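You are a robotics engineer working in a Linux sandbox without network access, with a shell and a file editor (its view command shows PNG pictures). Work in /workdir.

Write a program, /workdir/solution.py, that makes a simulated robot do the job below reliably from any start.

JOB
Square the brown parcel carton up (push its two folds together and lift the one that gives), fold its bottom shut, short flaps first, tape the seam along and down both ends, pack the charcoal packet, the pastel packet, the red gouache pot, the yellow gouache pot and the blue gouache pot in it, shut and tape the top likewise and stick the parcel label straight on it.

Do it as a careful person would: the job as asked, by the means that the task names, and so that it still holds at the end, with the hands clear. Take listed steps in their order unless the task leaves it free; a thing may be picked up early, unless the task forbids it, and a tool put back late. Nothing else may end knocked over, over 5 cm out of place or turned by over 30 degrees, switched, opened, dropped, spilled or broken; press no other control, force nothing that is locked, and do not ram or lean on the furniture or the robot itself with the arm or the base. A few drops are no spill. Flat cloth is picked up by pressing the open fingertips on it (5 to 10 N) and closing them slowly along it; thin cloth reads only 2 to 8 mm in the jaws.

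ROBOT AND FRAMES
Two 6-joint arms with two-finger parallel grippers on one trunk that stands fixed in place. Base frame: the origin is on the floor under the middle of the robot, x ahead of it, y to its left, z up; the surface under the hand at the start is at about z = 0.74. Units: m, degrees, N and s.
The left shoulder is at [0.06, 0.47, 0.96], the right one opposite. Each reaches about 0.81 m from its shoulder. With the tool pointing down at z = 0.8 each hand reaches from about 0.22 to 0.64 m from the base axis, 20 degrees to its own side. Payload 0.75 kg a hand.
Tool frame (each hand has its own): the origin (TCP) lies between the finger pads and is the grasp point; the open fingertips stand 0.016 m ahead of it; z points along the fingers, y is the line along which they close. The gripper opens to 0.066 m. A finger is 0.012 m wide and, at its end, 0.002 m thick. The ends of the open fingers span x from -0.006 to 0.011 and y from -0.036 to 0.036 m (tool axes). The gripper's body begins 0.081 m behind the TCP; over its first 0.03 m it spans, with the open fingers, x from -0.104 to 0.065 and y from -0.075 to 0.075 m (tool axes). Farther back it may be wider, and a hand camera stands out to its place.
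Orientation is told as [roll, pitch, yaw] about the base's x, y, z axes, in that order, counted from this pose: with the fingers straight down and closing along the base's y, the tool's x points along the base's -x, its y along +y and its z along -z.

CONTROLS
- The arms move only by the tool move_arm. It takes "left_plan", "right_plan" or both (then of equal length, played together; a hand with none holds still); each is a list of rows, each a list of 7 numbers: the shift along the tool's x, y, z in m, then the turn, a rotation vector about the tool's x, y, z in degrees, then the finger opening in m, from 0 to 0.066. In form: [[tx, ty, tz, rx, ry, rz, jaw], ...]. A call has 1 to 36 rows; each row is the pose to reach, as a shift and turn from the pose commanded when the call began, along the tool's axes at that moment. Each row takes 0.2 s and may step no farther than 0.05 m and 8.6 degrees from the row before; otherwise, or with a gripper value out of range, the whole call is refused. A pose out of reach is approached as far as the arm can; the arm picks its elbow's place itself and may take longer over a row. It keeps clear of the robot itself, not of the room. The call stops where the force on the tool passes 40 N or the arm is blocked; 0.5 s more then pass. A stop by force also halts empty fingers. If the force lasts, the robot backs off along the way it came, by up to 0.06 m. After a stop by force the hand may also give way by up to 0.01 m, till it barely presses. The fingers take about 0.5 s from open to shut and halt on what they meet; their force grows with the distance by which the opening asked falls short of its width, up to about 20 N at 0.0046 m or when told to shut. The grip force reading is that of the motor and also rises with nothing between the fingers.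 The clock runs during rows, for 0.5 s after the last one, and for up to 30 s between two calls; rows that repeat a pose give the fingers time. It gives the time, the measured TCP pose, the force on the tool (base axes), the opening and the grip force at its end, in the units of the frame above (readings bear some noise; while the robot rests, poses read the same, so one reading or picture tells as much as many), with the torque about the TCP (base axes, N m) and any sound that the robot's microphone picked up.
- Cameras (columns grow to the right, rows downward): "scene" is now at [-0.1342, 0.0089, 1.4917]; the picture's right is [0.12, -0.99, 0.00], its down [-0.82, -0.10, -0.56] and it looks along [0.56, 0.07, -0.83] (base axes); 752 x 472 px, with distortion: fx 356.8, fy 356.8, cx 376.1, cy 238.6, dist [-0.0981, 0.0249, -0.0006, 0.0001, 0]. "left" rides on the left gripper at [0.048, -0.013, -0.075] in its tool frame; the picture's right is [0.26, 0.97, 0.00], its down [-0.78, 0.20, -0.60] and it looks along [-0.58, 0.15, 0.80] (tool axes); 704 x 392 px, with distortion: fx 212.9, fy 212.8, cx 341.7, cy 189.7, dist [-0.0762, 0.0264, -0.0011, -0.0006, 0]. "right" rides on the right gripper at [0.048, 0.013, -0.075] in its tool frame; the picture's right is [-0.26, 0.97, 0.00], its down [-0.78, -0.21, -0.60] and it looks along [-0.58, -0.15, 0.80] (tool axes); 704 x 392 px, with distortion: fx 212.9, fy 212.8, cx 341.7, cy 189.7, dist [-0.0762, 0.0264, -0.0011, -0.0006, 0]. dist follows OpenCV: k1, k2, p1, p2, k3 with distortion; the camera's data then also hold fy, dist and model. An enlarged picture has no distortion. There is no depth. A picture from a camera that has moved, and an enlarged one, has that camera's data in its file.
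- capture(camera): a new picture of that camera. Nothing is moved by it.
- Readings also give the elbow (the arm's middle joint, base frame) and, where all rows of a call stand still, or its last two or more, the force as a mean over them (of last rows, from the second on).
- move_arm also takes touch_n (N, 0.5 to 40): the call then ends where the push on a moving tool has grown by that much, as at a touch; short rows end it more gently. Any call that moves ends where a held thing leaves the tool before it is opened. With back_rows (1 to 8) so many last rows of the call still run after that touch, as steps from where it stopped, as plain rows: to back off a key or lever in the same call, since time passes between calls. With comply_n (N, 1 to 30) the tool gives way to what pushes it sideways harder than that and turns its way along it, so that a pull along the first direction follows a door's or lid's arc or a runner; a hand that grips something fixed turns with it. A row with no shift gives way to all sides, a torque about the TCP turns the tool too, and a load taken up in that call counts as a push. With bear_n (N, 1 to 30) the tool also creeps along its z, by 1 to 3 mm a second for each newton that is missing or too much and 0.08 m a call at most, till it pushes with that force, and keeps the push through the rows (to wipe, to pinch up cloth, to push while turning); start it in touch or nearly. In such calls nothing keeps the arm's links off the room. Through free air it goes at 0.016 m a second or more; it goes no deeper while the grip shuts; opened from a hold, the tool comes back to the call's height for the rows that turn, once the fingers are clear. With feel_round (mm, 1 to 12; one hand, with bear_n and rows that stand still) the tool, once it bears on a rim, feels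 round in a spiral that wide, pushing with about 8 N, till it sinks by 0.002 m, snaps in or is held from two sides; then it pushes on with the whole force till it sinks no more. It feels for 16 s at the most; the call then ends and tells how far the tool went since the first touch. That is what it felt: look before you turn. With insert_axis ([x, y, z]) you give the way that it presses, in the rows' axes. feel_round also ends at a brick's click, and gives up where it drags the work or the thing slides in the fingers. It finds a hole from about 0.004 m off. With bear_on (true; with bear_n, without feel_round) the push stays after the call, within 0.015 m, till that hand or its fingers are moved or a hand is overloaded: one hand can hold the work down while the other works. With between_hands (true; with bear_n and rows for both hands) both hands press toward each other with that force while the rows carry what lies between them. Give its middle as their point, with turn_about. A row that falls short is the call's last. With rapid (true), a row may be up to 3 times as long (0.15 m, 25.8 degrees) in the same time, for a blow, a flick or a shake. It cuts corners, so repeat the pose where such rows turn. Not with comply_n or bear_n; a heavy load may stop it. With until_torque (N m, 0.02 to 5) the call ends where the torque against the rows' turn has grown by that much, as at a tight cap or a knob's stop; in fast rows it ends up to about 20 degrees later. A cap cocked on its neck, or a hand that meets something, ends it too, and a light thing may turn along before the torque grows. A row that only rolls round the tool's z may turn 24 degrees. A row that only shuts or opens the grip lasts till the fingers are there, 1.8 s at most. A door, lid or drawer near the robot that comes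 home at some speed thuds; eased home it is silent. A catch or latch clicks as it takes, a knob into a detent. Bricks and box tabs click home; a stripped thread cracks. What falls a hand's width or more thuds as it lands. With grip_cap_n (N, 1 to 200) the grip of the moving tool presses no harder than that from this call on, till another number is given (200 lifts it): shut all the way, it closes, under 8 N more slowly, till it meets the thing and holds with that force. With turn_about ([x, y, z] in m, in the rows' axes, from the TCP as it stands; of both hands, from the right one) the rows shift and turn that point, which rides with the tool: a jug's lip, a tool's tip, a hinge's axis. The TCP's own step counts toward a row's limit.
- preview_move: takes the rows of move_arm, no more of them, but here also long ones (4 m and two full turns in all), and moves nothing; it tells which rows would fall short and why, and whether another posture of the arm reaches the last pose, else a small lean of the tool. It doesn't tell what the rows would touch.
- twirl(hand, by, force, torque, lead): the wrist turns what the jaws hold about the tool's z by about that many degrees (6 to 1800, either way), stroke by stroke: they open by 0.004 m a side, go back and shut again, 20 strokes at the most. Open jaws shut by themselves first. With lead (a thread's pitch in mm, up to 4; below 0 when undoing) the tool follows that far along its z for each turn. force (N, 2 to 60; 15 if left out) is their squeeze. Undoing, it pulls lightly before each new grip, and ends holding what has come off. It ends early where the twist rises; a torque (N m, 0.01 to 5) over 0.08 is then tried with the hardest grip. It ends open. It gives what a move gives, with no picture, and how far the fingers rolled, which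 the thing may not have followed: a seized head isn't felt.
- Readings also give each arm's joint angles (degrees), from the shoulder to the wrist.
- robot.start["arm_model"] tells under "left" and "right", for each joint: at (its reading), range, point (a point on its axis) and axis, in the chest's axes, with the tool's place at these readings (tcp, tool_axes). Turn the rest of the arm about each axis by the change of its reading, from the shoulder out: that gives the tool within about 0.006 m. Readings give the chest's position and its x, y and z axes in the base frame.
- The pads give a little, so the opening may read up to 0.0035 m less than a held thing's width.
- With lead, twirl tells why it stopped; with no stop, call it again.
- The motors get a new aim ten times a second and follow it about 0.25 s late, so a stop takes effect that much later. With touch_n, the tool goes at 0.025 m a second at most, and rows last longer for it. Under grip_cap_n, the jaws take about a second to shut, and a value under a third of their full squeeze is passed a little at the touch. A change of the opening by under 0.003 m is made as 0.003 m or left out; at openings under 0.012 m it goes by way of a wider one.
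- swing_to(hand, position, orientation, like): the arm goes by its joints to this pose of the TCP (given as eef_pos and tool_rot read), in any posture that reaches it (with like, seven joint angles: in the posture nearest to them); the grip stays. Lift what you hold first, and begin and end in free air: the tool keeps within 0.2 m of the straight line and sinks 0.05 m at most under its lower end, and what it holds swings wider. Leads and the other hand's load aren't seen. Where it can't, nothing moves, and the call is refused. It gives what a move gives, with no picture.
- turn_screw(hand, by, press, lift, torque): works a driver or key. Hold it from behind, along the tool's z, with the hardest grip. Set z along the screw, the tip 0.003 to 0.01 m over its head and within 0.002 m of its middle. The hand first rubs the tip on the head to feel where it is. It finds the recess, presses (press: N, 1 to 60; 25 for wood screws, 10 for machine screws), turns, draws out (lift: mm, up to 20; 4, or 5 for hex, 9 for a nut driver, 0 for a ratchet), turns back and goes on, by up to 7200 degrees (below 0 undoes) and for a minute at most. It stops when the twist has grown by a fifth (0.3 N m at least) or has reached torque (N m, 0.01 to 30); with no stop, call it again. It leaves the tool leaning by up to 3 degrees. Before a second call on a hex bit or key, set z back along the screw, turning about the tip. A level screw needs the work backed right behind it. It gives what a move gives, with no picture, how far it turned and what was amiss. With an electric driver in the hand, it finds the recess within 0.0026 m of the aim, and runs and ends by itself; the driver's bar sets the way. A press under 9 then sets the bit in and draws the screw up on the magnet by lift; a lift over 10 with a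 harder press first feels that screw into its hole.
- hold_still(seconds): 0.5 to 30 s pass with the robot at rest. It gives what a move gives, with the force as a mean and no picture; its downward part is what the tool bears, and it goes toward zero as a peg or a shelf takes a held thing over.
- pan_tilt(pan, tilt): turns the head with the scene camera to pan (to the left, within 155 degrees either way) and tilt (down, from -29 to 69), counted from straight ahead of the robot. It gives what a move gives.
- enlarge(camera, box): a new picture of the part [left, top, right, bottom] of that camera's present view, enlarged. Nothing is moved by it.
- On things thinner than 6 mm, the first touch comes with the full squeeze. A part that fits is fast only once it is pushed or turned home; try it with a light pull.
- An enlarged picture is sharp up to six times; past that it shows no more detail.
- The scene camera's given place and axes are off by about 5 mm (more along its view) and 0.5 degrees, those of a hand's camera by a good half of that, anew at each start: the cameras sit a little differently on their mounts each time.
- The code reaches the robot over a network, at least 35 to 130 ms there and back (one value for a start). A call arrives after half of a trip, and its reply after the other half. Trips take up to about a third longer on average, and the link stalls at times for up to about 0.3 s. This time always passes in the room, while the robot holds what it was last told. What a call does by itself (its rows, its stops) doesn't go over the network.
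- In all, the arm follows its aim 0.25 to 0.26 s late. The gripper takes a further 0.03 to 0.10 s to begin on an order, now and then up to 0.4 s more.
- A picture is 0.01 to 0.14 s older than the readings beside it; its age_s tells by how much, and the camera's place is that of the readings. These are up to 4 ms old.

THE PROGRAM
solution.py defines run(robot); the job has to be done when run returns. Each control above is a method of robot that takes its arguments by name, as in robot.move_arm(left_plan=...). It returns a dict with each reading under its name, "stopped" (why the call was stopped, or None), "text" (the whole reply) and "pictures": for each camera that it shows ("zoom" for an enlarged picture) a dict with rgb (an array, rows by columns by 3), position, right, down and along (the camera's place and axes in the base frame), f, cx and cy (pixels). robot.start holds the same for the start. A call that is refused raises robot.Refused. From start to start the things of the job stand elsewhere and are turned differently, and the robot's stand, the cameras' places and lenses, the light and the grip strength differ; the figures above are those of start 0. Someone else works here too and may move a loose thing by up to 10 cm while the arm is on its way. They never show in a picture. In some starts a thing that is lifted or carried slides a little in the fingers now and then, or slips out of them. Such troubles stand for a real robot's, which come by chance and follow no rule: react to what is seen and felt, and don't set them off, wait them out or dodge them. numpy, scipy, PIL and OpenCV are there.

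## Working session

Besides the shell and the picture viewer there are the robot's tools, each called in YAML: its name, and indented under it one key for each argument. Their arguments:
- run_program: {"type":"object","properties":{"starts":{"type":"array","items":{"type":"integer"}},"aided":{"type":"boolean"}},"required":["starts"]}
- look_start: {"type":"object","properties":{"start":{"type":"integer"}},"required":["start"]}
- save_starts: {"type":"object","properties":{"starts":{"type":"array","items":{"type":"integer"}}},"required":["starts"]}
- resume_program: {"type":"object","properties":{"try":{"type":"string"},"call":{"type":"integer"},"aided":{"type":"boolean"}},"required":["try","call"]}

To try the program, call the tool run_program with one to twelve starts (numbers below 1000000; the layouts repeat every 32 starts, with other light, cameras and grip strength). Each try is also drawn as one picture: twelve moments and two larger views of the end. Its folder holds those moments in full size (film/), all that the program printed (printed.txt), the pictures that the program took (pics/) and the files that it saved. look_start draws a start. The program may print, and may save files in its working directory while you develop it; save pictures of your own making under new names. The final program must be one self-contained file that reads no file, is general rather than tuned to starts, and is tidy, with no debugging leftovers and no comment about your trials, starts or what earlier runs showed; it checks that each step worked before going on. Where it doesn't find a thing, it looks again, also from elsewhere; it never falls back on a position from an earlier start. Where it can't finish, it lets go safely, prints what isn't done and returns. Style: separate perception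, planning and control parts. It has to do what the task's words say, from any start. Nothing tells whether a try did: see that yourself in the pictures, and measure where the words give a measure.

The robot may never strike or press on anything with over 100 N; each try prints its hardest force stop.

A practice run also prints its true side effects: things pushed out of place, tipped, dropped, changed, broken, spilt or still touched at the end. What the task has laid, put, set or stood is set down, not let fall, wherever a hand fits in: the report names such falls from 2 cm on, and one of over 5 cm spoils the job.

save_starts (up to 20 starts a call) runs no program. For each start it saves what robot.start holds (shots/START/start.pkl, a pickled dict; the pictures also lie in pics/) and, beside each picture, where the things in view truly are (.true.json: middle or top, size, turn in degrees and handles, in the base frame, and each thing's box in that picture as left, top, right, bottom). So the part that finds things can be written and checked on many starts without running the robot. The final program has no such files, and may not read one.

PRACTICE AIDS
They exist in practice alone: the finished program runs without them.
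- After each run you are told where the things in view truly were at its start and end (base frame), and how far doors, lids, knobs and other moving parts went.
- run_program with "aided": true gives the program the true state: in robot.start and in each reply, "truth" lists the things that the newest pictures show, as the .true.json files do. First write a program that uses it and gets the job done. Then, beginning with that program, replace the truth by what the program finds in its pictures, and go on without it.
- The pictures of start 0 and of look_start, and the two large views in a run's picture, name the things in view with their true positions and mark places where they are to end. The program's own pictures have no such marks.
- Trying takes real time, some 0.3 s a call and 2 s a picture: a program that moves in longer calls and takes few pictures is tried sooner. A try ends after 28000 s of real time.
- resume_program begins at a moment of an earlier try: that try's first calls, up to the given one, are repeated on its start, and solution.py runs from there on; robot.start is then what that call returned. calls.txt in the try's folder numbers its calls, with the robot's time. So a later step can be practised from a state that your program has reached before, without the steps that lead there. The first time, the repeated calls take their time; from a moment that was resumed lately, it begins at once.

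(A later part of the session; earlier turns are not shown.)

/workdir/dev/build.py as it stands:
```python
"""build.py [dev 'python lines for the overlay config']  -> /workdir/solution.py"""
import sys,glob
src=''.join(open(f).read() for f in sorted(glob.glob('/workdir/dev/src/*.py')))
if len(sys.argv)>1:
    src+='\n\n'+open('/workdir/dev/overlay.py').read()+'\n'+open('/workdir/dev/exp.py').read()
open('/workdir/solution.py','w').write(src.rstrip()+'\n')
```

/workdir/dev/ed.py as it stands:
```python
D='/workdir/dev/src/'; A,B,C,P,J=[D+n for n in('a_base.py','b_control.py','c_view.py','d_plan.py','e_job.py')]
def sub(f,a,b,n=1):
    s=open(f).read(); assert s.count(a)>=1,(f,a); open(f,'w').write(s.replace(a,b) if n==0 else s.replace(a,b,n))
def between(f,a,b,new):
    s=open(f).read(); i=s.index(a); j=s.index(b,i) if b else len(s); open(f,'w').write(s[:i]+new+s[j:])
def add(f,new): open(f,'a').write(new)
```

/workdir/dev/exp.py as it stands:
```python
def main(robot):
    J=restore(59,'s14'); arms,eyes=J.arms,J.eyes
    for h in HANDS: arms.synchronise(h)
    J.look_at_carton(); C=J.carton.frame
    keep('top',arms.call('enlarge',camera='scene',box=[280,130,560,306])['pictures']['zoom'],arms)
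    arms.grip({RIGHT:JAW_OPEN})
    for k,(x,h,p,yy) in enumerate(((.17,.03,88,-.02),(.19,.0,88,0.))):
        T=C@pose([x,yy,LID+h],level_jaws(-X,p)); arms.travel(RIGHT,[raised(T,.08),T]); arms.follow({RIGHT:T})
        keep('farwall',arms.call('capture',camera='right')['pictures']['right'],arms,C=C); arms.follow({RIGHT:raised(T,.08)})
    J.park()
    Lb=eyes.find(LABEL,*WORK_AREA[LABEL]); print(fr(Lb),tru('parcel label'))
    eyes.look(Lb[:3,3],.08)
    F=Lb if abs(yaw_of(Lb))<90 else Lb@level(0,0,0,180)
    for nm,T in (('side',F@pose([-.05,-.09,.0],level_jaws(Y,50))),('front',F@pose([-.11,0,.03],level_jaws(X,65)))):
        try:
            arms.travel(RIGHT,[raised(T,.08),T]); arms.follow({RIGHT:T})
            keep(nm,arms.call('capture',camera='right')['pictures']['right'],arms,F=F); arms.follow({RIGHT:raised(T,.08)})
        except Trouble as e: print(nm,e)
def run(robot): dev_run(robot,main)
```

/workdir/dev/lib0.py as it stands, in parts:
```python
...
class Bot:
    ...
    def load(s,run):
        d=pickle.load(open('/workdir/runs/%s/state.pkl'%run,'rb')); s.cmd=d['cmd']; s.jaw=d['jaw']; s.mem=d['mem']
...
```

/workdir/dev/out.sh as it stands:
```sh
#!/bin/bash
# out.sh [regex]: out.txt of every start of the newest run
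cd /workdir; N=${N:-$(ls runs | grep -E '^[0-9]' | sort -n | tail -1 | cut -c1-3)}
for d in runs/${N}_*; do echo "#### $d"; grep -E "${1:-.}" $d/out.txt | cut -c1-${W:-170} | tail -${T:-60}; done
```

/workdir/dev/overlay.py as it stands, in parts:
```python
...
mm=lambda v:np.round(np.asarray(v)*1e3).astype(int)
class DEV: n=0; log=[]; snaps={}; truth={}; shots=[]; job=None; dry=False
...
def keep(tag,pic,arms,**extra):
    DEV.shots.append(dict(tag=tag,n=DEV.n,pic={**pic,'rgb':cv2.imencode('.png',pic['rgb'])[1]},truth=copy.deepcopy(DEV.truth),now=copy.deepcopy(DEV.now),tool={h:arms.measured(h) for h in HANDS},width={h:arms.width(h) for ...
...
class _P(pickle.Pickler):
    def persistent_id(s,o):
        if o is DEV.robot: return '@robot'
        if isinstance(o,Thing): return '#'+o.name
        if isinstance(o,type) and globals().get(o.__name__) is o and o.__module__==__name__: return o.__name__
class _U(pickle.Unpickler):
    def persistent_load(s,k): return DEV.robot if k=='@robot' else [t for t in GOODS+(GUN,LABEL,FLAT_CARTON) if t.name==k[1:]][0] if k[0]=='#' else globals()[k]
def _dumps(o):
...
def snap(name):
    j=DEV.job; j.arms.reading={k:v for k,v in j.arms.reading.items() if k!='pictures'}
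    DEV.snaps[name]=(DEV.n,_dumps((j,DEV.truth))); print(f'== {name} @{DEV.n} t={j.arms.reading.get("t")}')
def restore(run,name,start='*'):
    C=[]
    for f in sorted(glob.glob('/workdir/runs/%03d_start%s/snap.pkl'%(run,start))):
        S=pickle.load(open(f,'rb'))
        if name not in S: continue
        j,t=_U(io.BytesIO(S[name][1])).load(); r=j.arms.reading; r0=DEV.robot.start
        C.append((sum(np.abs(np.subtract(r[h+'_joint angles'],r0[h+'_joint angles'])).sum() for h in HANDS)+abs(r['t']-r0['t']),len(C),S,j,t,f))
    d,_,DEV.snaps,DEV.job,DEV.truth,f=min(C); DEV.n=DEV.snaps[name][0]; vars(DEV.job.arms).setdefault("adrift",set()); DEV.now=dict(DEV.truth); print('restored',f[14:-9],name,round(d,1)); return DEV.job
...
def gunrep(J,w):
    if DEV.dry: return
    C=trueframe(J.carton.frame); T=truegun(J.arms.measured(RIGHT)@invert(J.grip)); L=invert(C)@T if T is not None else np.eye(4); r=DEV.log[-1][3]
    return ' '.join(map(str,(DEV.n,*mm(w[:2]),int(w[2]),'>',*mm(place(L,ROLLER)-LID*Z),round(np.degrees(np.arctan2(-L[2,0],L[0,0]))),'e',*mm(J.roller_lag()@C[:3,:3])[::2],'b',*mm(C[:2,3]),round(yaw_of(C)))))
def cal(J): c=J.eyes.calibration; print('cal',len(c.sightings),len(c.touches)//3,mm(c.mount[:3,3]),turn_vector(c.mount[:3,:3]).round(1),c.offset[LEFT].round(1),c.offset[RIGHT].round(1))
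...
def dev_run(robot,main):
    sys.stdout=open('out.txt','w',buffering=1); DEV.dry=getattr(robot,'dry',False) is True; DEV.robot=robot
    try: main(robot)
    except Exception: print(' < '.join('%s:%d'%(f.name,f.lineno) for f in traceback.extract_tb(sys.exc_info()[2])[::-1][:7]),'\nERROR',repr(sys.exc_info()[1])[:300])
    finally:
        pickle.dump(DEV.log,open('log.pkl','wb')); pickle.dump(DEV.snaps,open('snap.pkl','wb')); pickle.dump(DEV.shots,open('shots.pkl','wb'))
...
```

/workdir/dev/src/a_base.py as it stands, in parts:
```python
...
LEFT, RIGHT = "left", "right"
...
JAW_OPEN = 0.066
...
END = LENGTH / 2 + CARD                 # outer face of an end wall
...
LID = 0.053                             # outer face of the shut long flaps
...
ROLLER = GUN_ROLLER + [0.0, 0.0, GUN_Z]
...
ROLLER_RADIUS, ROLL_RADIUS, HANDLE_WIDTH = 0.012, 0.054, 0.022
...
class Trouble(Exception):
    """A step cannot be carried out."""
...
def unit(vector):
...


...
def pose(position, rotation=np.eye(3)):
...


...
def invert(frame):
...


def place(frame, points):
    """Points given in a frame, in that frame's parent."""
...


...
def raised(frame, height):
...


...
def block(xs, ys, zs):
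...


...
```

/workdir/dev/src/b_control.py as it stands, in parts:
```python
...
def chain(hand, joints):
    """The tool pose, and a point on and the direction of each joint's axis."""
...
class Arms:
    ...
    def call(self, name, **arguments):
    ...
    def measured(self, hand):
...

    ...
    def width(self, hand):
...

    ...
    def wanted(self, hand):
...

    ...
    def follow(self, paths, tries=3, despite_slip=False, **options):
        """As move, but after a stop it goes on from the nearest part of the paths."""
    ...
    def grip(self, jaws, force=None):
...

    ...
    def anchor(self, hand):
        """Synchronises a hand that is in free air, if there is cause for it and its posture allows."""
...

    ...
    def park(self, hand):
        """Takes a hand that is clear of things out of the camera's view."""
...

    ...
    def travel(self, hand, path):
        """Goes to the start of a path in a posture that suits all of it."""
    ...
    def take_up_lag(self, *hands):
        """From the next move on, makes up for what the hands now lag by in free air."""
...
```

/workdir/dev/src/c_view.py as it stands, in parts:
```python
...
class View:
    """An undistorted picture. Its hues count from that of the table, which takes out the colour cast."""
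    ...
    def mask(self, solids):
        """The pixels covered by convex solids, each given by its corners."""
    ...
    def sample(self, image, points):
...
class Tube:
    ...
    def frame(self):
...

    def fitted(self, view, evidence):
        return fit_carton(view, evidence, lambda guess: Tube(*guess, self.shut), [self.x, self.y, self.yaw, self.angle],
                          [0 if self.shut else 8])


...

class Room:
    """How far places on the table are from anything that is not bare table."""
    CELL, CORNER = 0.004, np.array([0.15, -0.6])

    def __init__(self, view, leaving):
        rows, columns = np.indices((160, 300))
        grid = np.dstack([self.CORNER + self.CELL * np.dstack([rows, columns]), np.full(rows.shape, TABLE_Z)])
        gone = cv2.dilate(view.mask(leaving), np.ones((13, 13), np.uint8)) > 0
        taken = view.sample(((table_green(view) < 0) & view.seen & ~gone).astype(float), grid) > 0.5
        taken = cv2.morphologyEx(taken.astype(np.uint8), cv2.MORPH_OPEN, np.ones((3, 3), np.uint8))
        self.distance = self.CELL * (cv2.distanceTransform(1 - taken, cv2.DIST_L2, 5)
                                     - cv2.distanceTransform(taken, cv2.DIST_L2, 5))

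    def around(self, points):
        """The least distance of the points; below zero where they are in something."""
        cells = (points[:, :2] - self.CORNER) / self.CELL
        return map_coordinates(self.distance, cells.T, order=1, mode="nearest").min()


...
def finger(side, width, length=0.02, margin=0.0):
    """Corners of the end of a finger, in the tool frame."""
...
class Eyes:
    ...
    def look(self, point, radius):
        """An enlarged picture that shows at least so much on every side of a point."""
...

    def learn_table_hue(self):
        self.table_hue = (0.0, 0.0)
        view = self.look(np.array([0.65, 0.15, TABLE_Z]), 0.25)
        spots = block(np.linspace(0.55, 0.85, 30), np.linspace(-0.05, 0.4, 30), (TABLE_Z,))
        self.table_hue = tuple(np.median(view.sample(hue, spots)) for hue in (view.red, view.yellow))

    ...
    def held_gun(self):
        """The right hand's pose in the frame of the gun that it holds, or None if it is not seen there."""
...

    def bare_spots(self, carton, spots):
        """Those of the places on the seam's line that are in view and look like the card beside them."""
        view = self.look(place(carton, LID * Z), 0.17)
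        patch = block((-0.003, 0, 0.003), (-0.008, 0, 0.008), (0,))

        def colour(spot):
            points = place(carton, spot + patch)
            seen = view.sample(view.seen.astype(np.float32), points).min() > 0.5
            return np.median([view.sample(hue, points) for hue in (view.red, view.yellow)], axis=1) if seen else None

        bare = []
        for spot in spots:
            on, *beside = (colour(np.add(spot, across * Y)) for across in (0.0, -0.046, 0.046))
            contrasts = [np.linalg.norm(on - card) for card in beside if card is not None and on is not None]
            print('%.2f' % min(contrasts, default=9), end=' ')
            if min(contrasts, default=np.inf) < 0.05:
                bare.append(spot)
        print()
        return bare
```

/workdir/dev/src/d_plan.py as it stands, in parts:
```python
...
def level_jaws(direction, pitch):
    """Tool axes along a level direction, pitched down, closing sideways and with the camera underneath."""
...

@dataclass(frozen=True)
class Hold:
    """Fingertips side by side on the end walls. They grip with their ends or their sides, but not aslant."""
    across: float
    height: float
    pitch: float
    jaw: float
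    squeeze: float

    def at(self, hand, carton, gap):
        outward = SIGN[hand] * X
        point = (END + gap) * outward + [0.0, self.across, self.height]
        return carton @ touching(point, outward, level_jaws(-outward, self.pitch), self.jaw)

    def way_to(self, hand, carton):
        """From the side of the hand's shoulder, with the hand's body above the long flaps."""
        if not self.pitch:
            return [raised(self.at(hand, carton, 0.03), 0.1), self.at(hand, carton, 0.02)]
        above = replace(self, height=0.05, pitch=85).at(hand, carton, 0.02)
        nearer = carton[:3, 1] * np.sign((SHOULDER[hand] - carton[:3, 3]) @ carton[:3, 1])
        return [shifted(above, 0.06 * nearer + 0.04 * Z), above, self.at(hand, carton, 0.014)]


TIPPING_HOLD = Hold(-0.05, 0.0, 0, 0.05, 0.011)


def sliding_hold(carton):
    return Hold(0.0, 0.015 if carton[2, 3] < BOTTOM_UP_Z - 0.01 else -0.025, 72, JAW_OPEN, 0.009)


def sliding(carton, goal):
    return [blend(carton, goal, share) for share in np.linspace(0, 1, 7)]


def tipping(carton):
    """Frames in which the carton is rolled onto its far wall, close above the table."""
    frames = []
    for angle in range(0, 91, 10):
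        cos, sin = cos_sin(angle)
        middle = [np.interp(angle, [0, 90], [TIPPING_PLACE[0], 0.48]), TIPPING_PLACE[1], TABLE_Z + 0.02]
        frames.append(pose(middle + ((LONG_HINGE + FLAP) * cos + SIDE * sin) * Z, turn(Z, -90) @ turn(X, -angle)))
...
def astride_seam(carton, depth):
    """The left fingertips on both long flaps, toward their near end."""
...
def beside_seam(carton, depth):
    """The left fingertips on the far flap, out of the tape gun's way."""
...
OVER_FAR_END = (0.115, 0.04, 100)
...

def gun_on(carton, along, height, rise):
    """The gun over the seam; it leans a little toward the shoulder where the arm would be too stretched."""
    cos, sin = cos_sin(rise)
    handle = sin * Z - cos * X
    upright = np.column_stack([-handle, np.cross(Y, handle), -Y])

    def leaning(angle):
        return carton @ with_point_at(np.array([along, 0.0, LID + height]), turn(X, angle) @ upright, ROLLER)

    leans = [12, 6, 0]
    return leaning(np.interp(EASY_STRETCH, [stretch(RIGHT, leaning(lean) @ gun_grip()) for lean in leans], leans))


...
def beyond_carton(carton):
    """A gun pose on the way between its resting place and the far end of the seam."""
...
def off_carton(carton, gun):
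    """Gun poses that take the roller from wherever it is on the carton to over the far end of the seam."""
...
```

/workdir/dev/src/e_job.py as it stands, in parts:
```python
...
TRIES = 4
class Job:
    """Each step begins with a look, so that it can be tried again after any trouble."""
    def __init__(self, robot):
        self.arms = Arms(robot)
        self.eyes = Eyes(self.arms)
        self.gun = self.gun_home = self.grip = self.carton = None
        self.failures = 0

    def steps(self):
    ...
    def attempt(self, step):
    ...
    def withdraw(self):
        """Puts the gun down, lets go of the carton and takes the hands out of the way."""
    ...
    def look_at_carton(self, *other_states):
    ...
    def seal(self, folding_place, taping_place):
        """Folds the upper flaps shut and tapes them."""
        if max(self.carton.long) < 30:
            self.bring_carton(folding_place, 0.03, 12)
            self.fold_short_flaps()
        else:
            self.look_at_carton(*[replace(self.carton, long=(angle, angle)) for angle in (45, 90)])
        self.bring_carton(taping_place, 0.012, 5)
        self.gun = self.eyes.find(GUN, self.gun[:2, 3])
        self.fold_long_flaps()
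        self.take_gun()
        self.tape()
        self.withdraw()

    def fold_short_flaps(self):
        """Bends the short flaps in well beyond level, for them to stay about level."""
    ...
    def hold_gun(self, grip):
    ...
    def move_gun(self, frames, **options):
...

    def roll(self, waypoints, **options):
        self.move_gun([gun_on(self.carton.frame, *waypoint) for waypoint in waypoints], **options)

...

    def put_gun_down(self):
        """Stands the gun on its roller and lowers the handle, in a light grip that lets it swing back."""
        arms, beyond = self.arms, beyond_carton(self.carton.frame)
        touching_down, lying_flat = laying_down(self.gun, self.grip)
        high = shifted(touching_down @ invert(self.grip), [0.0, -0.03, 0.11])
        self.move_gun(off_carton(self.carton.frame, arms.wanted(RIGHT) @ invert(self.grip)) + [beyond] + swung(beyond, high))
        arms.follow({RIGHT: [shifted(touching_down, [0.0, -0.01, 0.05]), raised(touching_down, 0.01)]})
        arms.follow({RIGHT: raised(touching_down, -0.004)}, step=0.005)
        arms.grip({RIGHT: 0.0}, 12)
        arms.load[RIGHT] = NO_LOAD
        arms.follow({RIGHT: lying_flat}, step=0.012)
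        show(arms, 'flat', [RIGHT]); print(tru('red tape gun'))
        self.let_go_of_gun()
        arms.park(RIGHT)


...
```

View /workdir/dev/a.png

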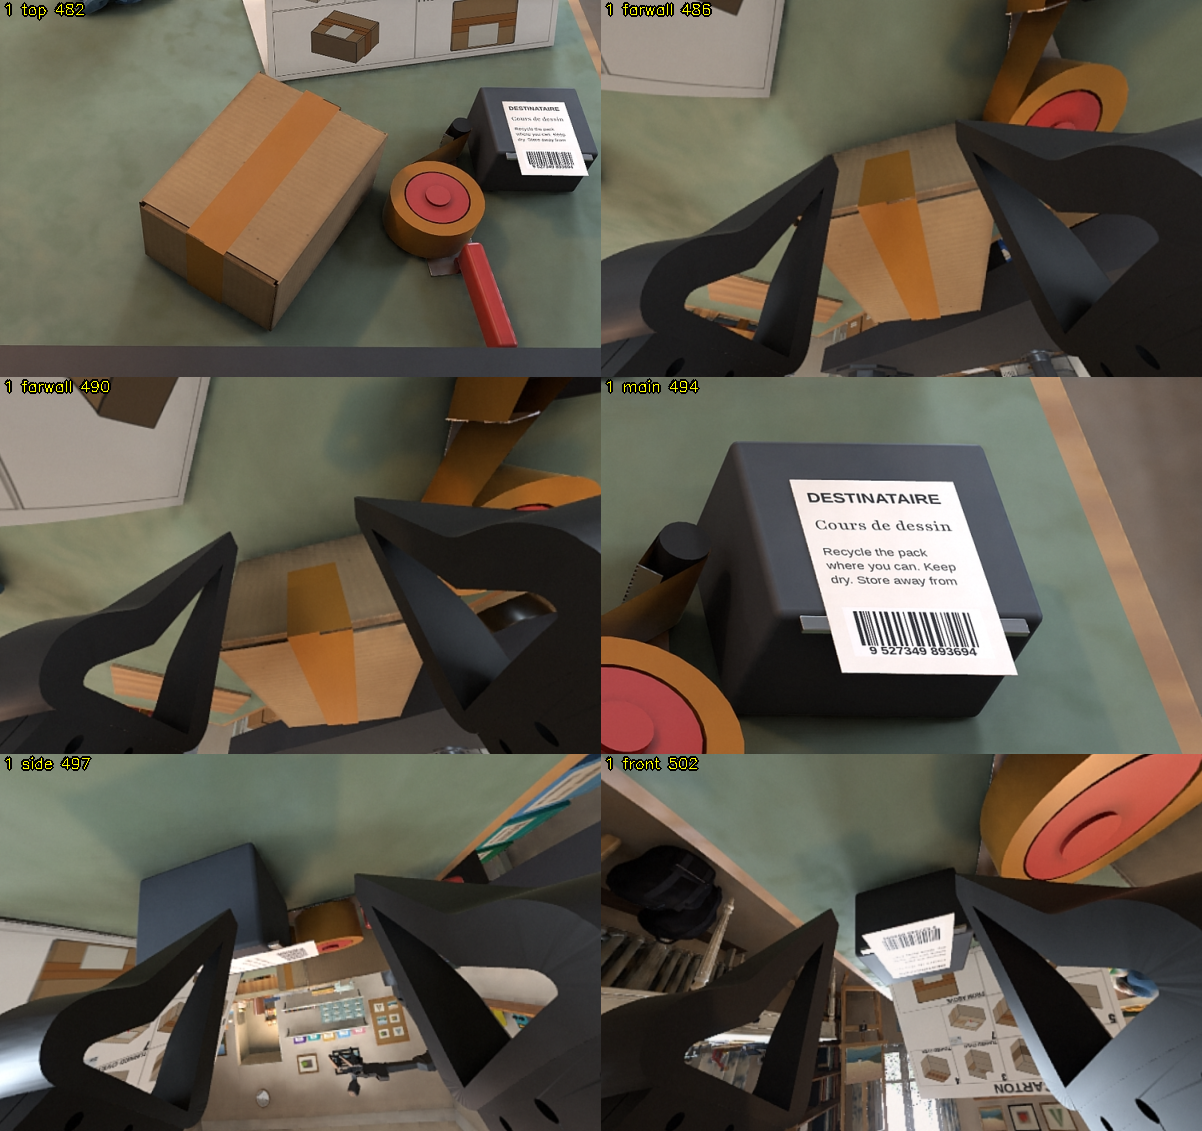

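```bash
cd /workdir/dev; for a in "1 164 168" "1 422 427" "7 349 354" "7 603 608" "0 522 526" "6 303 308"; do echo "# $a"; python3 rep.py 59 $a | cut -c1-78; done; python3 - <<'E'
import pickle
L={n:r for n,name,kw,r,w in pickle.load(open('/workdir/runs/059_start1/log.pkl','rb'))}
print([(n,L[n]['t'],L[n].get('heard')) for n in list(range(422,428))+list(range(458,464))])
E
```

```text
# 1 164 168
164 125 14 -33 119 | 131 16 -35 118 | 134 7 -44 117 b 360 -92 -31 rip
165 122 13 -32 120 | 131 15 -35 119 | 133 9 -44 117 b 360 -92 -31 
166 119 13 -11 121 | 130 11 -20 119 | 133 5 -30 117 b 360 -92 -31 
167 119 14 10 119 | 130 12 3 118 | 134 4 -9 115 b 359 -92 -31 
168 117 14 40 115 | 118 14 35 115 | 122 7 24 112 b 359 -92 -31 
# 1 422 427
422 123 1 -31 120 | 133 -3 -40 120 | 135 -5 -51 118 b 393 -73 -34 
423 120 1 -30 121 | 132 -4 -41 120 | 136 -4 -52 117 b 393 -73 -34 rip
424 117 1 -29 122 | 131 -6 -42 120 | 135 -6 -52 118 b 393 -73 -34 
425 116 1 -8 122 | 131 -3 -21 121 | 135 -5 -32 118 b 393 -73 -34 
426 116 2 12 120 | 131 -1 1 118 | 135 -2 -11 116 b 392 -73 -34 
427 116 2 42 115 | 118 3 35 115 | 122 2 23 113 b 392 -73 -34 rip
# 7 349 354
349 129 10 -34 120 | 137 4 -42 119 | 141 0 -51 118 b 337 -85 -36 
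350 126 10 -33 121 | 137 4 -41 119 | 141 0 -51 118 b 337 -85 -36 rip
351 123 10 -32 121 | 135 4 -41 120 | 141 0 -52 118 b 337 -85 -36 
352 122 10 -11 122 | 135 6 -19 120 | 140 1 -30 118 b 337 -85 -36 
353 122 11 9 120 | 135 8 1 118 | 141 3 -9 116 b 336 -85 -36 rip
354 121 11 39 115 | 121 9 36 115 | 127 7 25 113 b 336 -85 -36 
# 7 603 608
603 125 11 -34 120 | 131 4 -40 119 | 141 -3 -55 115 b 378 -78 -37 
604 122 11 -33 120 | 131 3 -40 119 | 138 -4 -53 116 b 378 -78 -37 rip
605 119 11 -32 121 | 129 5 -39 119 | 139 -1 -53 116 b 378 -78 -37 
606 117 11 -11 121 | 129 7 -18 120 | 139 0 -33 116 b 378 -78 -37 
607 117 11 9 119 | 128 8 2 118 | 139 3 -14 114 b 378 -78 -37 
608 116 11 39 115 | 117 12 36 115 | 129 6 21 111 b 378 -78 -37 
# 0 522 526
522 106 9 -26 124 | 120 4 -32 122 | 138 -4 -55 114 b 375 -90 -35 rip
523 103 9 -25 125 | 118 3 -33 123 | 138 -5 -58 114 b 375 -90 -35 
524 101 9 -4 125 | 115 3 -15 123 | 140 -9 -44 114 b 375 -90 -35 
525 98 9 17 124 | 114 5 5 122 | 140 -5 -24 112 b 375 -90 -35 
526 96 9 48 119 | 97 11 42 119 | 114 2 21 113 b 375 -91 -35 snap, rip
# 6 303 308
303 115 36 0 123 | 128 34 -6 120 | 136 -1 -42 114 b 361 -105 -31 
304 112 36 1 124 | 126 36 -4 121 | 134 -5 -40 115 b 361 -105 -31 rip
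305 109 36 2 124 | 123 33 -6 122 | 133 -6 -44 115 b 361 -105 -31 
306 106 35 15 125 | 122 33 6 122 | 134 -7 -34 115 b 361 -105 -31 rip
307 104 35 36 123 | 119 32 27 121 | 136 -15 -16 113 b 361 -105 -31 
308 99 35 61 119 | 101 36 57 119 | 99 -15 27 117 b 361 -105 -31 
[(422, 983.3, None), (423, 984.2, 'rip'), (424, 985.0, None), (425, 986.1, None), (426, 987.5, None), (427, 989.4, 'rip'), (458, 1031.0, None), (459, 1032.0, 'rip'), (460, 1032.7, None), (461, 1034.0, None), (462, 1034.9, 'rip'), (463, 1037.1, 'snap')]
```

```bash
cd /workdir/dev; cat > /tmp/e.py <<'E'
import sys; sys.path.insert(0,'/workdir/dev')
from ed import *
between(P,'@dataclass(frozen=True)\nclass Stroke:','def gun_on(','''@dataclass(frozen=True)
class Stroke:
    """The roller comes by some waypoints, is pressed on at the first of the next, rolls along those and leaves.

    Pressing changes a waypoint as given per metre; on the walls that makes up for the gun twisting in the jaws.
    It goes on by the extra depth once the tape takes. The spots are where the tape shows afterward.
    """
    coming: tuple
    rolling: tuple
    leaving: tuple
    pressing: tuple
    extra: float
    spots: tuple


def wall_spots(end):
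    return tuple((end * END, 0, LID - depth) for depth in (0.013, 0.024, 0.035))


def lid_spots(end):
    return tuple((end * along, 0, LID) for along in np.arange(0.006, 0.112, 0.013))


ON_WALL = END - 0.001 + ROLLER_RADIUS
UP_FAR_WALL = Stroke(((0.165, 0.045, 105), (0.168, -0.036, 117)),
                     tuple((ON_WALL, *rest) for rest in ((-0.038, 117), (-0.025, 117), (-0.01, 116), (0.005, 114), (0.03, 110))),
                     (OVER_FAR_END,), (-1, 0.35, 220), 0.008, wall_spots(1))
ALONG_FAR_HALF = Stroke(((0.108, 0.045, 100),),
                        ((0.108, ROLLER_RADIUS, 100), (0.07, ROLLER_RADIUS, 100), (0.008, ROLLER_RADIUS, 97)),
                        ((0.008, 0.035, 97),), (0, -1, 0), 0.004, lid_spots(1))
ALONG_NEAR_HALF = Stroke(((0.018, 0.045, 95),),
                         tuple((x, ROLLER_RADIUS, 93 + 60 * x) for x in (0.018, -0.025, -0.07, -0.122)),
                         ((-0.135, 0.035, 80),), (0, -1, 0), 0.002, lid_spots(-1))
DOWN_NEAR_WALL = Stroke(((-0.168, 0.045, 55), (-0.168, -0.006, 37)),
                        tuple((-ON_WALL, *rest) for rest in ((-0.014, 34), (-0.005, 34), (-0.02, 34), (-0.034, 34),
                                                             (-0.046, 34), (-0.046, 48))),
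                        ((-0.16, -0.03, 52), (-0.165, 0.035, 60)), (1, 0.5, -230), 0.003, wall_spots(-1))
STROKES = (UP_FAR_WALL, ALONG_FAR_HALF, ALONG_NEAR_HALF, DOWN_NEAR_WALL)
FIRM_LAG = 0.0105                 # the roller is held off its wanted place by this much when it presses well
SIDESTEPS = (0.0, 0.012, -0.012)  # across the seam, tried in turn while no tape takes


def behind_far_wall(carton):
    """The hand's camera looks back at the end wall that the scene camera cannot see."""
    return carton @ pose([0.18, 0.0, LID + 0.012], level_jaws(-X, 88))


''')
between(J,'    def roll(self, waypoints','    def put_gun_down(','''    def roll(self, waypoints, aside=0.0, **options):
        seam = self.carton.frame @ pose(aside * Y)
        self.move_gun([gun_on(seam, *waypoint) for waypoint in waypoints], **options)

    def roller_lag(self):
        roller = place(invert(self.grip), ROLLER)
        return place(self.arms.measured(RIGHT), roller) - place(self.arms.wanted(RIGHT), roller)

    def stroke(self, stroke, aside):
        """Lays tape along one face, pressing till it is heard to come off the roll. False if it never is."""
        arms, pressing, rolling = self.arms, np.array(stroke.pressing, float), np.array(stroke.rolling)
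        normal = unit(self.carton.frame[:3, :3] @ (pressing[0] * -X if pressing[0] else Z))
        self.roll(stroke.coming, aside, step=0.015)
        arms.anchor(RIGHT)
        seen = self.eyes.held_gun()
        self.hold_gun(self.grip if seen is None else seen)
        depth, heard = -0.016, arms.sounds.count("rip")
        self.roll([stroke.coming[-1], rolling[0] + depth * pressing], aside, step=0.01, hold=1)
        arms.take_up_lag(RIGHT)
        while True:
            depth += np.clip(0.5 * (FIRM_LAG - self.roller_lag() @ normal), 0.003, 0.005)
            self.roll([rolling[0] + depth * pressing], aside, step=0.005, hold=1)
            if depth > 0.04 or arms.sounds.count("rip") > heard or self.roller_lag() @ normal > FIRM_LAG:
                break
        depth += stroke.extra
        for waypoint in rolling:
            self.roll([waypoint + depth * pressing], aside, step=0.007, angle=3)
            if waypoint[1] < 0.02: rep = gunrep(self, waypoint + depth * pressing)
            depth += np.clip(FIRM_LAG - self.roller_lag() @ normal, 0.0, 0.002)
        print(rep, 'depth', mm(depth), 'rips', arms.sounds.count('rip') - heard, 'aside', mm(aside))
        self.roll(stroke.leaving, aside, step=0.012)
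        return arms.sounds.count("rip") > heard

    def tape(self):
        """Tapes the seam that the left hand holds shut, and goes again over what is seen to have stayed bare."""
        arms, carton = self.arms, self.carton.frame
        misses, astride = {stroke: 0 for stroke in STROKES}, True
        for _ in range(TRIES):
            for stroke in list(self.untaped):
                if stroke in STROKES[2:] and astride:
                    if ALONG_FAR_HALF in self.untaped:
                        break
                    arms.follow({LEFT: [astride_seam(carton, -0.02), beside_seam(carton, -0.02), beside_seam(carton, 0.016)]},
                                step=0.015)
                    astride = False
                if self.stroke(stroke, SIDESTEPS[misses[stroke] % len(SIDESTEPS)]):
                    self.untaped.remove(stroke)
                else:
                    misses[stroke] += 1
            self.move_gun(off_carton(carton, arms.wanted(RIGHT) @ invert(self.grip)) + [beyond_carton(carton)])
            self.review_tape(self.eyes.look(place(carton, LID * Z), 0.17), STROKES[1:])
            if not self.untaped:
                return

    def review_tape(self, view, strokes):
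        """Notes which of the strokes a picture shows to be done, and which not."""
        for stroke in strokes:
            shown = [taped(view, self.carton.frame, spot) for spot in stroke.spots]
            print('   tape', STROKES.index(stroke), ''.join({None: '?', True: '#', False: '.'}[s] for s in shown))
            if False in shown:
                self.untaped = [other for other in STROKES if other is stroke or other in self.untaped]
            elif None not in shown and stroke in self.untaped:
                self.untaped.remove(stroke)

    def inspect_tape(self):
        """Looks over the whole length of the tape, with the hands off the carton."""
        arms, carton = self.arms, self.look_at_carton(*self.carton.sprung())
        self.review_tape(self.eyes.look(place(carton, LID * Z), 0.17), STROKES[1:])
        behind = behind_far_wall(carton)
        arms.grip({RIGHT: JAW_OPEN})
        arms.travel(RIGHT, [raised(behind, 0.08), behind])
        arms.follow({RIGHT: behind})
        self.review_tape(self.eyes.look_from(RIGHT), STROKES[:1])
        arms.follow({RIGHT: raised(behind, 0.08)})
        self.park()
        if self.untaped:
            raise Trouble("the tape has not taken all along")

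''')
sub(J,'''            self.look_at_carton(*[replace(self.carton, long=(angle, angle)) for angle in (45, 90)])
''','''            self.look_at_carton(*self.carton.sprung())
''')
sub(J,'''            self.fold_short_flaps()
        else:''','''            self.fold_short_flaps()
            self.untaped = list(STROKES)
        else:''')
sub(J,'''        self.tape()
        self.withdraw()
''','''        self.tape()
        self.withdraw()
        self.inspect_tape()
''')
sub(J,'        self.failures = 0\n','        self.untaped = []\n        self.failures = 0\n')
sub(C,'''    def fitted(self, view, evidence):
        def carton(guess):''','''    def sprung(self):
        """The states that it may be in once its folded long flaps are let go."""
        return [replace(self, long=(angle, angle)) for angle in (45, 90)]

    def fitted(self, view, evidence):
        def carton(guess):''')
between(C,'''
    def bare_spots(''',None,'')
sub(C,'''class Room:''','''def taped(view, carton, spot):
    """Whether a spot on the seam's line differs in colour from the card beside it; None if it is not in view."""
    def colour(across):
        points = place(carton, np.add(spot, across * Y) + block((-0.002, 0, 0.002), (-0.008, 0, 0.008), (0,)))
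        seen = view.sample(view.seen.astype(np.float32), points).min() > 0.5
        return np.median([view.sample(hue, points) for hue in (view.red, view.yellow)], axis=1) if seen else None

    on, *beside = map(colour, (0.0, -0.044, 0.044))
    contrasts = [np.linalg.norm(on - card) for card in beside if card is not None and on is not None]
    print('%.2f' % min(contrasts, default=9), end=' ')
    return bool(min(contrasts) > 0.05) if contrasts else None


class Room:''')
sub(C,'''    def learn_table_hue(self):''','''    def look_from(self, hand):
        """The middle of what a hand's camera sees."""
        picture = self.arms.call("enlarge", camera=hand, box=[140, 80, 560, 314])["pictures"]["zoom"]
        tool, told = self.arms.measured(hand), View(picture).told
        view = View(picture, invert(told) @ tool @ invert(self.arms.told(hand)[0]) @ told, self.table_hue)
        view.seen &= view.mask([place(tool, finger(side, self.arms.width(hand), 0.06, 0.002)) for side in (-1, 1)]) == 0
        keep('hand', picture, self.arms, mount=invert(told) @ view.camera, hue=self.table_hue)
        return view

    def learn_table_hue(self):''')
E
python3 /tmp/e.py; cat > exp_chain.py <<'E'
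def main(robot):
    if FROM: J=restore(*FROM[:2]); first=FROM[2]
    else: J=DEV.job=Job(robot); first=0
    for i,(name,step) in list(enumerate(J.steps()))[first:TO]:
        J.attempt(step); snap('s%d'%(i+1))
        if i==0: cal(J)
def run(robot): dev_run(robot,main)
E
cat > chain.sh <<'E'
#!/bin/bash
# chain.sh FROM TO : builds the dev program that runs steps FROM..TO
cd /workdir; (echo "FROM=${1:-None}; TO=${2:-None}"; cat dev/exp_chain.py) > dev/exp.py; python3 dev/build.py dev
E
chmod +x chain.sh; sed -i 's/def restore(run,name,start=.\*.):/def restore(run,name,start="*"):/' overlay.py
python3 - <<'E'
s=open('/workdir/dev/overlay.py').read()
s=s.replace("        if isinstance(o,Thing): return '#'+o.name\n","        if isinstance(o,Thing): return '#'+o.name\n        if isinstance(o,Stroke): return '$%d'%STROKES.index(o)\n")
s=s.replace("return DEV.robot if k=='@robot' else","return DEV.robot if k=='@robot' else STROKES[int(k[1:])] if k[0]=='$' else")
open('/workdir/dev/overlay.py','w').write(s)
E
./chain.sh; cd ..; sed -n 1,81p dev/dry.py | cut -c1-220 | tail -50
```

```text
if os.path.exists('/workdir/dev/dry_patch.py'): exec(open('/workdir/dev/dry_patch.py').read())
def warn(kind,msg):
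    w=[f for f in caller() if f.name not in('roll','move_gun','stroke','hover','look_again','_send','move','follow','glide','travel','reach','run','dev_run','park')][-1]
    if (kind,w.lineno) not in W.seen: W.seen.add((kind,w.lineno)); print(f'   ! {msg} in {w.name}:{w.lineno} {w.line[:60]}')
BODY=[S.block((-.03,.03),(-.075,.075),(-.16,-.081)),S.block((-.104,0),(-.025,.025),(-.12,-.081)),S.block((0,.065),(-.02,.02),(-.11,-.07))]
def cloud(T): return np.vstack([S.place(T,b) for b in BODY])
def dense(B): return np.vstack([(B[:,None]*w+B[None]*(1-w)).reshape(-1,3) for w in(.5,.25,.1)])
HC=np.vstack([dense(b) for b in BODY])
def arm_cloud(h,q,w):
    T,p,_=S.chain(h,q); F=np.array([[x,sd*(w/2+.012),z] for x in(-.008,.012) for sd in(-1,1) for z in np.arange(-.08,.017,.016)])
    L=np.vstack([np.linspace(a,b,12) for a,b in((p[2],p[4]),(p[4],S.backed(T,.15)[:3,3]))])
    out=[S.place(T,HC),S.place(T,F),L-.03*S.Z]
    if h=='right' and s_load(h): out+=[S.place(T@S.invert(S.DEV.job.grip),dense(b[::3])) for b in S.GUN_BULK]
    return np.vstack(out)
def s_load(h): return getattr(S.DEV.job,'grip',None) is not None
def gap(P,solids):
    g=9
    for B in solids:
        E=np.array([B[4]-B[0],B[2]-B[0],B[1]-B[0]]); n=np.linalg.norm(E,axis=1); L=(P-B[0])@(E/n[:,None]).T
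        g=min(g,np.linalg.norm(np.maximum(np.maximum(-L,L-n),0),axis=1).min())
    return g
_send=A._send
def send(s,aims,opt):
    for h,a in aims.items():
        Q=np.array([x.joints for x in a]); j=abs(np.diff(Q,axis=0)).max()
        if j>22: warn('j'+h,f'{h} jump {j:.0f}')
        if Q[:,2].min()<50: warn('q'+h,f'{h} q3min {Q[:,2].min():.0f}')
        P=np.vstack([cloud(x.wanted) for x in a])
        if P[:,2].min()<.765: warn('t'+h,f'{h} body z {P[:,2].min():.3f}')
        if h=='right' and s_load(h):
            G=np.vstack([S.place(x.wanted@S.invert(S.DEV.job.grip),dense(b[::3])) for x in a for b in S.GUN_BULK]); z=G[G[:,0]<.19,2].min(initial=1)
            if z<.85: warn('g',f'gun over deck z {z:.3f}')
        if P[P[:,0]<.19,2].min(initial=1)<.845: warn('d'+h,f'{h} over deck z {P[P[:,0]<.19,2].min():.3f}')
    C=getattr(S.DEV.job,'carton',None)
    if isinstance(C,S.Carton) and any(f.name=='glide' or f.name=='move_gun' and not any(g.name=='stroke' for g in caller()) for f in caller()):
        for h,a in aims.items():
            g=min(gap(arm_cloud(h,x.joints,s.jaw[h]),C.solids()) for x in a[1:])
            if g<.02: warn('c'+h,f'{h} glides {g*1e3:.0f} mm from carton')
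    n=max(map(len,aims.values())); g=9
    for i in range(n):
        T=[aims[h][min(i,len(aims[h])-1)].wanted if h in aims else s.aim[h].wanted for h in S.HANDS]
        if np.linalg.norm(T[0][:3,3]-T[1][:3,3])<.4:
            for a,b in((0,1),(1,0)):
                P=S.place(S.invert(T[b]),np.vstack([S.place(T[a],(x[:,None]*w+x[None]*(1-w)).reshape(-1,3)) for x in BODY for w in(.5,.25)]))
                for B in BODY: g=min(g,np.linalg.norm(np.maximum(np.maximum(B.min(0)-P,P-B.max(0)),0),axis=1).min())
    if g<.02: warn('h',f'hands {g*1e3:.0f} mm apart')
    return _send(s,aims,opt)
A._send=send
S.show=S.angles=lambda *a,**k:None
S.run(Fake()); sys.stdout=sys.__stdout__; print(''.join(l for l in open('out.txt') if re.search(sys.argv[1] if sys.argv[1:] else '!|ERROR|<|==',l)),'t',round(W.t))
```

```bash
cd /workdir; cat dev/dry_patch.py | cut -c1-200; sed -n 1,31p dev/dry.py | cut -c1-200
```

```text
S.Eyes.bare_spots=lambda *a:[]
_roll=S.Job.roll
def roll(J,w,**k):
    _roll(J,w,**k)
    if np.linalg.norm(J.roller_lag())>.009: J.arms.sounds.append('rip')
S.Job.roll=roll
_loc=S.locate
S.locate=lambda v,t,near,reach:S.level(*{'c':(.528,.525),'p':(.456,.481),'r':(.338,.28),'y':(.291,.434),'b':(.379,.434)}[t.name[0]],t.foot,-59) if t in S.GOODS else _loc(v,t,near,reach)
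S.fit_carton=lambda v,e,model,start,b:model(np.array(start,float))
def _carton(s,*ex,wider=0):
    names=[f.name for f in caller()]
    return ex[1] if len(ex)>1 and ('stand_up' in names or 'tip_over' in names) else ex[0]
S.Eyes.carton=_carton
S.Arms.lag=lambda s,h:(S.SIGN[h]*.01*S.DEV.job.carton.frame[:3,0] if any(f.name=='carry_by_walls' for f in caller()) else np.zeros(3))
_lcr=S.locate
def _l2(v,t,near,reach):
    if t is S.GUN and reach==.16: return S.level(.38,-.22,.74,10)
    return _lcr(v,t,near,reach)
S.locate=_l2
"""offline kinematic dry run of solution.py: perception returns what is expected; warns of jumps, stretched arms, table/deck/hand-hand contact"""
import sys,os,pickle,re,traceback,numpy as np
sys.path.insert(0,'/workdir'); os.makedirs('/tmp/dry',exist_ok=True); os.chdir('/tmp/dry'); sys.dont_write_bytecode=True
import solution as S
from scipy.spatial import ConvexHull
class Fake:
    dry=True
    class Refused(Exception): pass
    start=pickle.load(open('/workdir/shots/3/start.pkl','rb'))
    def __getattr__(s,name):
        def f(**kw):
            if name in('capture','enlarge'): p=s.start['pictures']; return dict(stopped=None,pictures={**p,'zoom':p['scene']})
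            for k in('left_plan','right_plan'):
                if k in kw: assert len(kw[k])<=36; W.t+=.2*len(kw[k])/(1+('left_plan' in kw and 'right_plan' in kw))
            W.t+=.6+kw.get('seconds',0); return dict(stopped=None)
        return f
class W: t=0; seen=set(); world={}; width={}
A=S.Arms
A.measured=(lambda o:lambda s,h:s.aim[h].wanted if hasattr(s,'aim') else o(s,h))(A.measured)
A.joints=(lambda o:lambda s,h:s.aim[h].joints if hasattr(s,'aim') else o(s,h))(A.joints)
def _lag(J):
    C=J.carton.frame; r=S.place(S.invert(C)@J.arms.wanted('right')@S.invert(J.grip),S.ROLLER); dz=S.LID+.012-r[2]; du=S.END+.012-abs(r[0])
    return C[:3,:3]@(np.zeros(3) if min(dz,du)<0 else dz*S.Z if dz<du else du*np.sign(r[0])*S.X)
S.Job.roller_lag=_lag
A.feel_down=lambda s,*a,**k:False
S.Eyes.sight_fingertips=lambda s,h:2; S.Eyes.update_calibration=lambda s:0
S.refine=lambda v,e,f,start,steps:np.array(start,float); S.agreement=lambda *a:(1,1,0)
S.Room.around=lambda s,p:.02
def caller(): return [f for f in traceback.extract_stack() if f.filename.endswith('solution.py')]
S.locate=lambda v,t,near,reach:S.level(*near,t.foot,-90 if t is S.FLAT_CARTON else 0)
A.width=(lambda o:lambda s,h:o(s,h) if not hasattr(s,'jaw') else s.jaw[h] or {'gun':.022,'pack':.043,'lab':.0005}.get(next((k for f in caller()[::-1] for k in('gun','pack','lab') if k in f.name),0),.0
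```

```bash
cd /workdir; sed -i '1s/.*/S.taped=lambda *a:True/' dev/dry_patch.py; sed -i 's/def roll(J,w,\*\*k):/def roll(J,w,*a,**k):/; s/_roll(J,w,\*\*k)/_roll(J,w,*a,**k)/' dev/dry_patch.py; python3 dev/dry.py | cut -c1-150; dev/chain.sh "(59,'s4',4)" 5
```

```text
== s1 @26 t=0.0
== s2 @38 t=0.0
   ! left body z 0.764 in open_carton:1707 arms.follow(folds(back, np.interp(back, [90, 110], [0.002, 0
== s3 @69 t=0.0
   ! left q3min 49 in carry_by_flaps:1745 arms.follow(both(round_short_flap, frames[-1:], [90], [10], 
   ! right q3min 49 in carry_by_flaps:1745 arms.follow(both(round_short_flap, frames[-1:], [90], [10], 
   ! left q3min 49 in carry_by_flaps:1746 self.park()
   ! right q3min 49 in carry_by_flaps:1746 self.park()
== s4 @82 t=0.0
   ! left glides 14 mm from carton in carry_by_walls:1771 self.park()
   ! hands 13 mm apart in fold_long_flaps:1851 arms.follow(paths, step=0.015, tries=1)
   ! hands 14 mm apart in fold_long_flaps:1855 arms.follow({LEFT: [on_long_flap(LEFT, carton, 90, 0.008), a
   ! right glides 17 mm from carton in take_gun:1922 return self.move_gun(way_to_seam(self.gun, carton))
   ! right q3min 49 in tape:1984 if self.stroke(stroke, SIDESTEPS[misses[stroke] % len(SIDEST
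   ! right q3min 49 in tape:1988 self.move_gun(off_carton(carton, arms.wanted(RIGHT) @ invert
   ! right glides 16 mm from carton in tape:1988 self.move_gun(off_carton(carton, arms.wanted(RIGHT) @ invert
   ! right glides 17 mm from carton in put_gun_down:2022 self.move_gun(off_carton(self.carton.frame, arms.wanted(RIGH
   ! right q3min 40 in inspect_tape:2009 arms.travel(RIGHT, [raised(behind, 0.08), behind])
   ! right q3min 40 in inspect_tape:2010 arms.follow({RIGHT: behind})
   ! right q3min 40 in inspect_tape:2012 arms.follow({RIGHT: raised(behind, 0.08)})
   ! right q3min 40 in inspect_tape:2013 self.park()
== s5 @201 t=0.0
== s6 @234 t=0.0
== s7 @246 t=0.0
== s8 @253 t=0.0
== s9 @270 t=0.0
== s10 @286 t=0.0
== s11 @300 t=0.0
== s12 @314 t=0.0
== s13 @327 t=0.0
   ! left glides 20 mm from carton in go_to_carton:1578 self.reach(paths)
   ! right glides 20 mm from carton in go_to_carton:1578 self.reach(paths)
== s14 @449 t=0.0
 t 998
```

```bash
cd /workdir/dev; cat > /tmp/e.py <<'E'
import sys; sys.path.insert(0,'/workdir/dev')
from ed import *
sub(P,'''    return carton @ pose([0.18, 0.0, LID + 0.012], level_jaws(-X, 88))
''','''    return [carton @ pose(point, level_jaws(-X, 88)) for point in ([0.18, -0.08, LID + 0.055], [0.18, 0.0, LID + 0.008])]
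''')
sub(P,'''"""The hand's camera looks back at the end wall that the scene camera cannot see."""''','''"""The way to where the hand's camera looks back at the end wall that the scene camera cannot see."""''')
sub(J,'''        behind = behind_far_wall(carton)
''','''        way = behind_far_wall(carton)
''')
sub(J,'''        arms.travel(RIGHT, [raised(behind, 0.08), behind])
        arms.follow({RIGHT: behind})
''','''        arms.travel(RIGHT, way)
        arms.follow({RIGHT: way})
''')
sub(J,'arms.follow({RIGHT: raised(behind, 0.08)})','arms.follow({RIGHT: way[0]})')
E
python3 /tmp/e.py; ./chain.sh; cd ..; python3 dev/dry.py | grep inspect | cut -c1-150; dev/chain.sh "(59,'s4',4)" 5
```

```text
(no output)
```

resume_program:
  try: "059_start6"
  call: 117
  aided: true

```text
start 6: the program ran to its end; ended at 541 s after 145 calls; force stops 1, the hardest at 40 N; side effects: none; picture: runs/061_start6/film.png
truly, at the start (base frame, m): brown parcel carton middle [0.37, 0.084, 0.742], turned -67.0 degrees; charcoal packet middle [0.494, 0.353, 0.76], turned -87.0 degrees; brown parcel carton inside top [0.329, 0.067, 0.828], turned -67.0 degrees; pastel packet middle [0.409, 0.348, 0.759], turned -87.0 degrees; red gouache pot middle [0.246, 0.295, 0.774], turned -87.0 degrees; yellow gouache pot middle [0.242, 0.385, 0.774], turned -87.0 degrees; blue gouache pot middle [0.319, 0.344, 0.774], turned -87.0 degrees; parcel label middle [0.413, -0.478, 0.815], turned -77.0 degrees; brown parcel carton back bottom flap middle [0.351, -0.109, 0.752], turned to 0.0 degrees (shut 90.0, open 0.0); brown parcel carton front bottom flap middle [0.284, 0.047, 0.742], turned to 0.0 degrees (shut 90.0, open 0.0); brown parcel carton back wall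 middle [0.437, -0.072, 0.752], turned to 178.0 degrees (shut 90.0, open 0.0); brown parcel carton left bottom flap middle [0.273, 0.081, 0.749], turned to 0.0 degrees (shut 90.0, open 0.0); brown parcel carton left wall middle [0.356, 0.117, 0.749], turned to 2.0 degrees (shut 90.0, open 0.0); brown parcel carton back top flap middle [0.523, -0.035, 0.752], turned to 0.0 degrees (shut 90.0, open 0.0); brown parcel carton front top flap middle [0.456, 0.121, 0.742], turned to 0.0 degrees (shut 90.0, open 0.0); brown parcel carton left top flap middle [0.439, 0.152, 0.749], turned to 0.0 degrees (shut 90.0, open 0.0)
truly, at the end (base frame, m): brown parcel carton middle [0.318, -0.151, 0.876], turned -35.0 degrees; charcoal packet middle [0.494, 0.353, 0.76], turned -87.0 degrees; brown parcel carton inside top [0.369, -0.081, 0.921], turned -35.0 degrees; pastel packet middle [0.409, 0.348, 0.759], turned -87.0 degrees; red gouache pot middle [0.246, 0.295, 0.774], turned -87.0 degrees; yellow gouache pot middle [0.242, 0.385, 0.774], turned -87.0 degrees; blue gouache pot middle [0.319, 0.344, 0.774], turned -87.0 degrees; parcel label middle [0.413, -0.478, 0.815], turned -77.0 degrees; label feeder middle [0.438, -0.472, 0.777], turned -77.0 degrees; red tape gun middle [0.33, -0.293, 0.769], turned 5.0 degrees; brown parcel carton front bottom flap middle [0.343, -0.116, 0.927], turned to 90.1 degrees (shut 90.0, open 0.0); brown parcel carton right bottom flap middle [0.429, -0.126, 0.919], turned to 95.3 degrees (shut 90.0, open 0.0); parcel goods board middle [0.369, 0.347, 0.744], turned -87.0 degrees; brown parcel carton right wall middle [0.465, -0.149, 0.876], turned to 92.0 degrees (shut 90.0, open 0.0); brown parcel carton front top flap middle [0.319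, -0.151, 0.783], turned to 0.7 degrees (shut 90.0, open 0.0); brown parcel carton right top flap middle [0.465, -0.15, 0.787], turned to -0.0 degrees (shut 90.0, open 0.0)
truly, parts that move: brown parcel carton back bottom flap turns from 90 (shut) to 0 (open) degrees: 0 at the start, 0 to 90.4 on the way, 90.4 at the end; brown parcel carton front bottom flap turns from 90 (shut) to 0 (open) degrees: 0 at the start, 0 to 90.4 on the way, 90.1 at the end; brown parcel carton back wall turns from 90 (shut) to 0 (open) degrees: 178 at the start, 45 to 178 on the way, 88 at the end; brown parcel carton left bottom flap turns from 90 (shut) to 0 (open) degrees: 0 at the start, -8.7 to 157.1 on the way, 95.1 at the end; brown parcel carton left wall turns from 90 (shut) to 0 (open) degrees: 2 at the start, 2 to 135 on the way, 92 at the end; brown parcel carton back top flap turns from 90 (shut) to 0 (open) degrees: 0 at the start, -1.4 to 3.2 on the way, -0.4 at the end; brown parcel carton front top flap turns from 90 (shut) to 0 (open) degrees: 0 at the start, -0.2 to 2 on the way, 0.7 at the end; brown parcel carton left top flap turns from 90 (shut) to 0 (open) degrees: 0 at the start, 0 to 0.3 on the way, 0.3 at the end
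```

```bash
cd /workdir; dev/out.sh | grep -v "^   T" | cut -c1-130
```

```text
#### runs/061_start6
restored 059_start6 s4 0.5
   seen Carton [349   0] -90 [8. 3.] 1.0 0.86 | true [348  -5 876] y-91
   seen Carton [350   0] -90 [11.  3.] 1.0 0.84 | true [348  -5 876] y-91
[123] short l p[346 100 896] e[ -3 -10   5] w40 | r p[ 346 -100  896] e[-3 10  5] w40
   seen Carton [348  -1] -91 [6. 4.] 1.0 0.94 | true [344  -5 876] y-90
   seen Carton [348   0] -91 [3. 4.] 0.9 0.93 | true [344  -5 876] y-90
134 carry 0 gap -9 give 11 hold z -22 rest 16 wallz 876 F 26 -26
135 carry 4 gap -6 give 9 hold z -23 rest 17 wallz 876 F 20 -15
   seen Carton [359 -83] -35 [-1.  2.] 1.0 0.91 | true in [350 -84 921] y-37.0
   seen Carton [359 -85] -35 [-1.  2.] 0.99 0.91 | true [353 -86 876] y-37
[148] long l p[362 -30 946] e[ 3 -1 14] w53 | r p[ 361 -125  947] e[ 1  4 14] w42
[151] astride l p[316 -47 946] e[ 6 -1 15] w53 | r p[ 444 -397 1137] e[ 0  1 -1] w41
   seen Carton [372 -77] -35 [90. 90.] 0.87 0.98 | true in [373 -84 921] y-36.0
[159] lifted r p[ 299 -325  954] e[ 0 -1  1] w22 q[  32  -11  123    0   68 -156]
   gun 51.0 -14 0.98 0.71 roller err [-12   7  10]
180 92 20 123 > 99 -1 24 122 e 0 1 b 371 -86 -36 depth 47 rips 3 aside 0
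   gun 52.0 -21 0.94 0.75 roller err [-16   8  15]
198 8 -20 97 > 7 0 11 98 e -2 16 b 371 -86 -36 depth 32 rips 3 aside 0
   gun 53.0 -27 0.86 0.82 roller err [-23   3  14]
218 -122 -24 85 > -127 -5 10 87 e -2 13 b 373 -86 -36 depth 36 rips 3 aside 0
   gun 48.0 -8 0.71 0.81 roller err [ 3  1 -4]
  [222] STOP stopped in row 3 (right hand): the force on the tool passed its limit 
238 -106 -32 41 > -144 -13 -53 52 e -10 -6 b 374 -86 -36 depth 30 rips 3 aside 0
0.21 0.18 0.13 0.06 0.07 0.09 0.12 0.18 0.22    tape 1 #########
0.27 0.29 0.30 0.34 0.35 0.37 0.36 0.36 0.39    tape 2 #########
0.28 0.27 0.24    tape 3 ###
[246] flat r p[ 282 -311  765] e[-8 -1  6] w22
red tape gun [ 329 -293  769] y5.0 t0
   seen Carton [367 -75] -34 [87. 62.] 1.0 0.87 | true in [369 -81 921] y-35.0
0.25 0.21 0.17 0.15 0.13 0.09 0.07 0.07 0.08    tape 1 #########
0.29 0.31 0.31 0.33 0.35 0.37 0.38 0.41 0.45    tape 2 #########
0.24 0.23 0.22    tape 3 ###
0.62 0.62 0.40    tape 0 ###
== s5 @262 t=540.7
```

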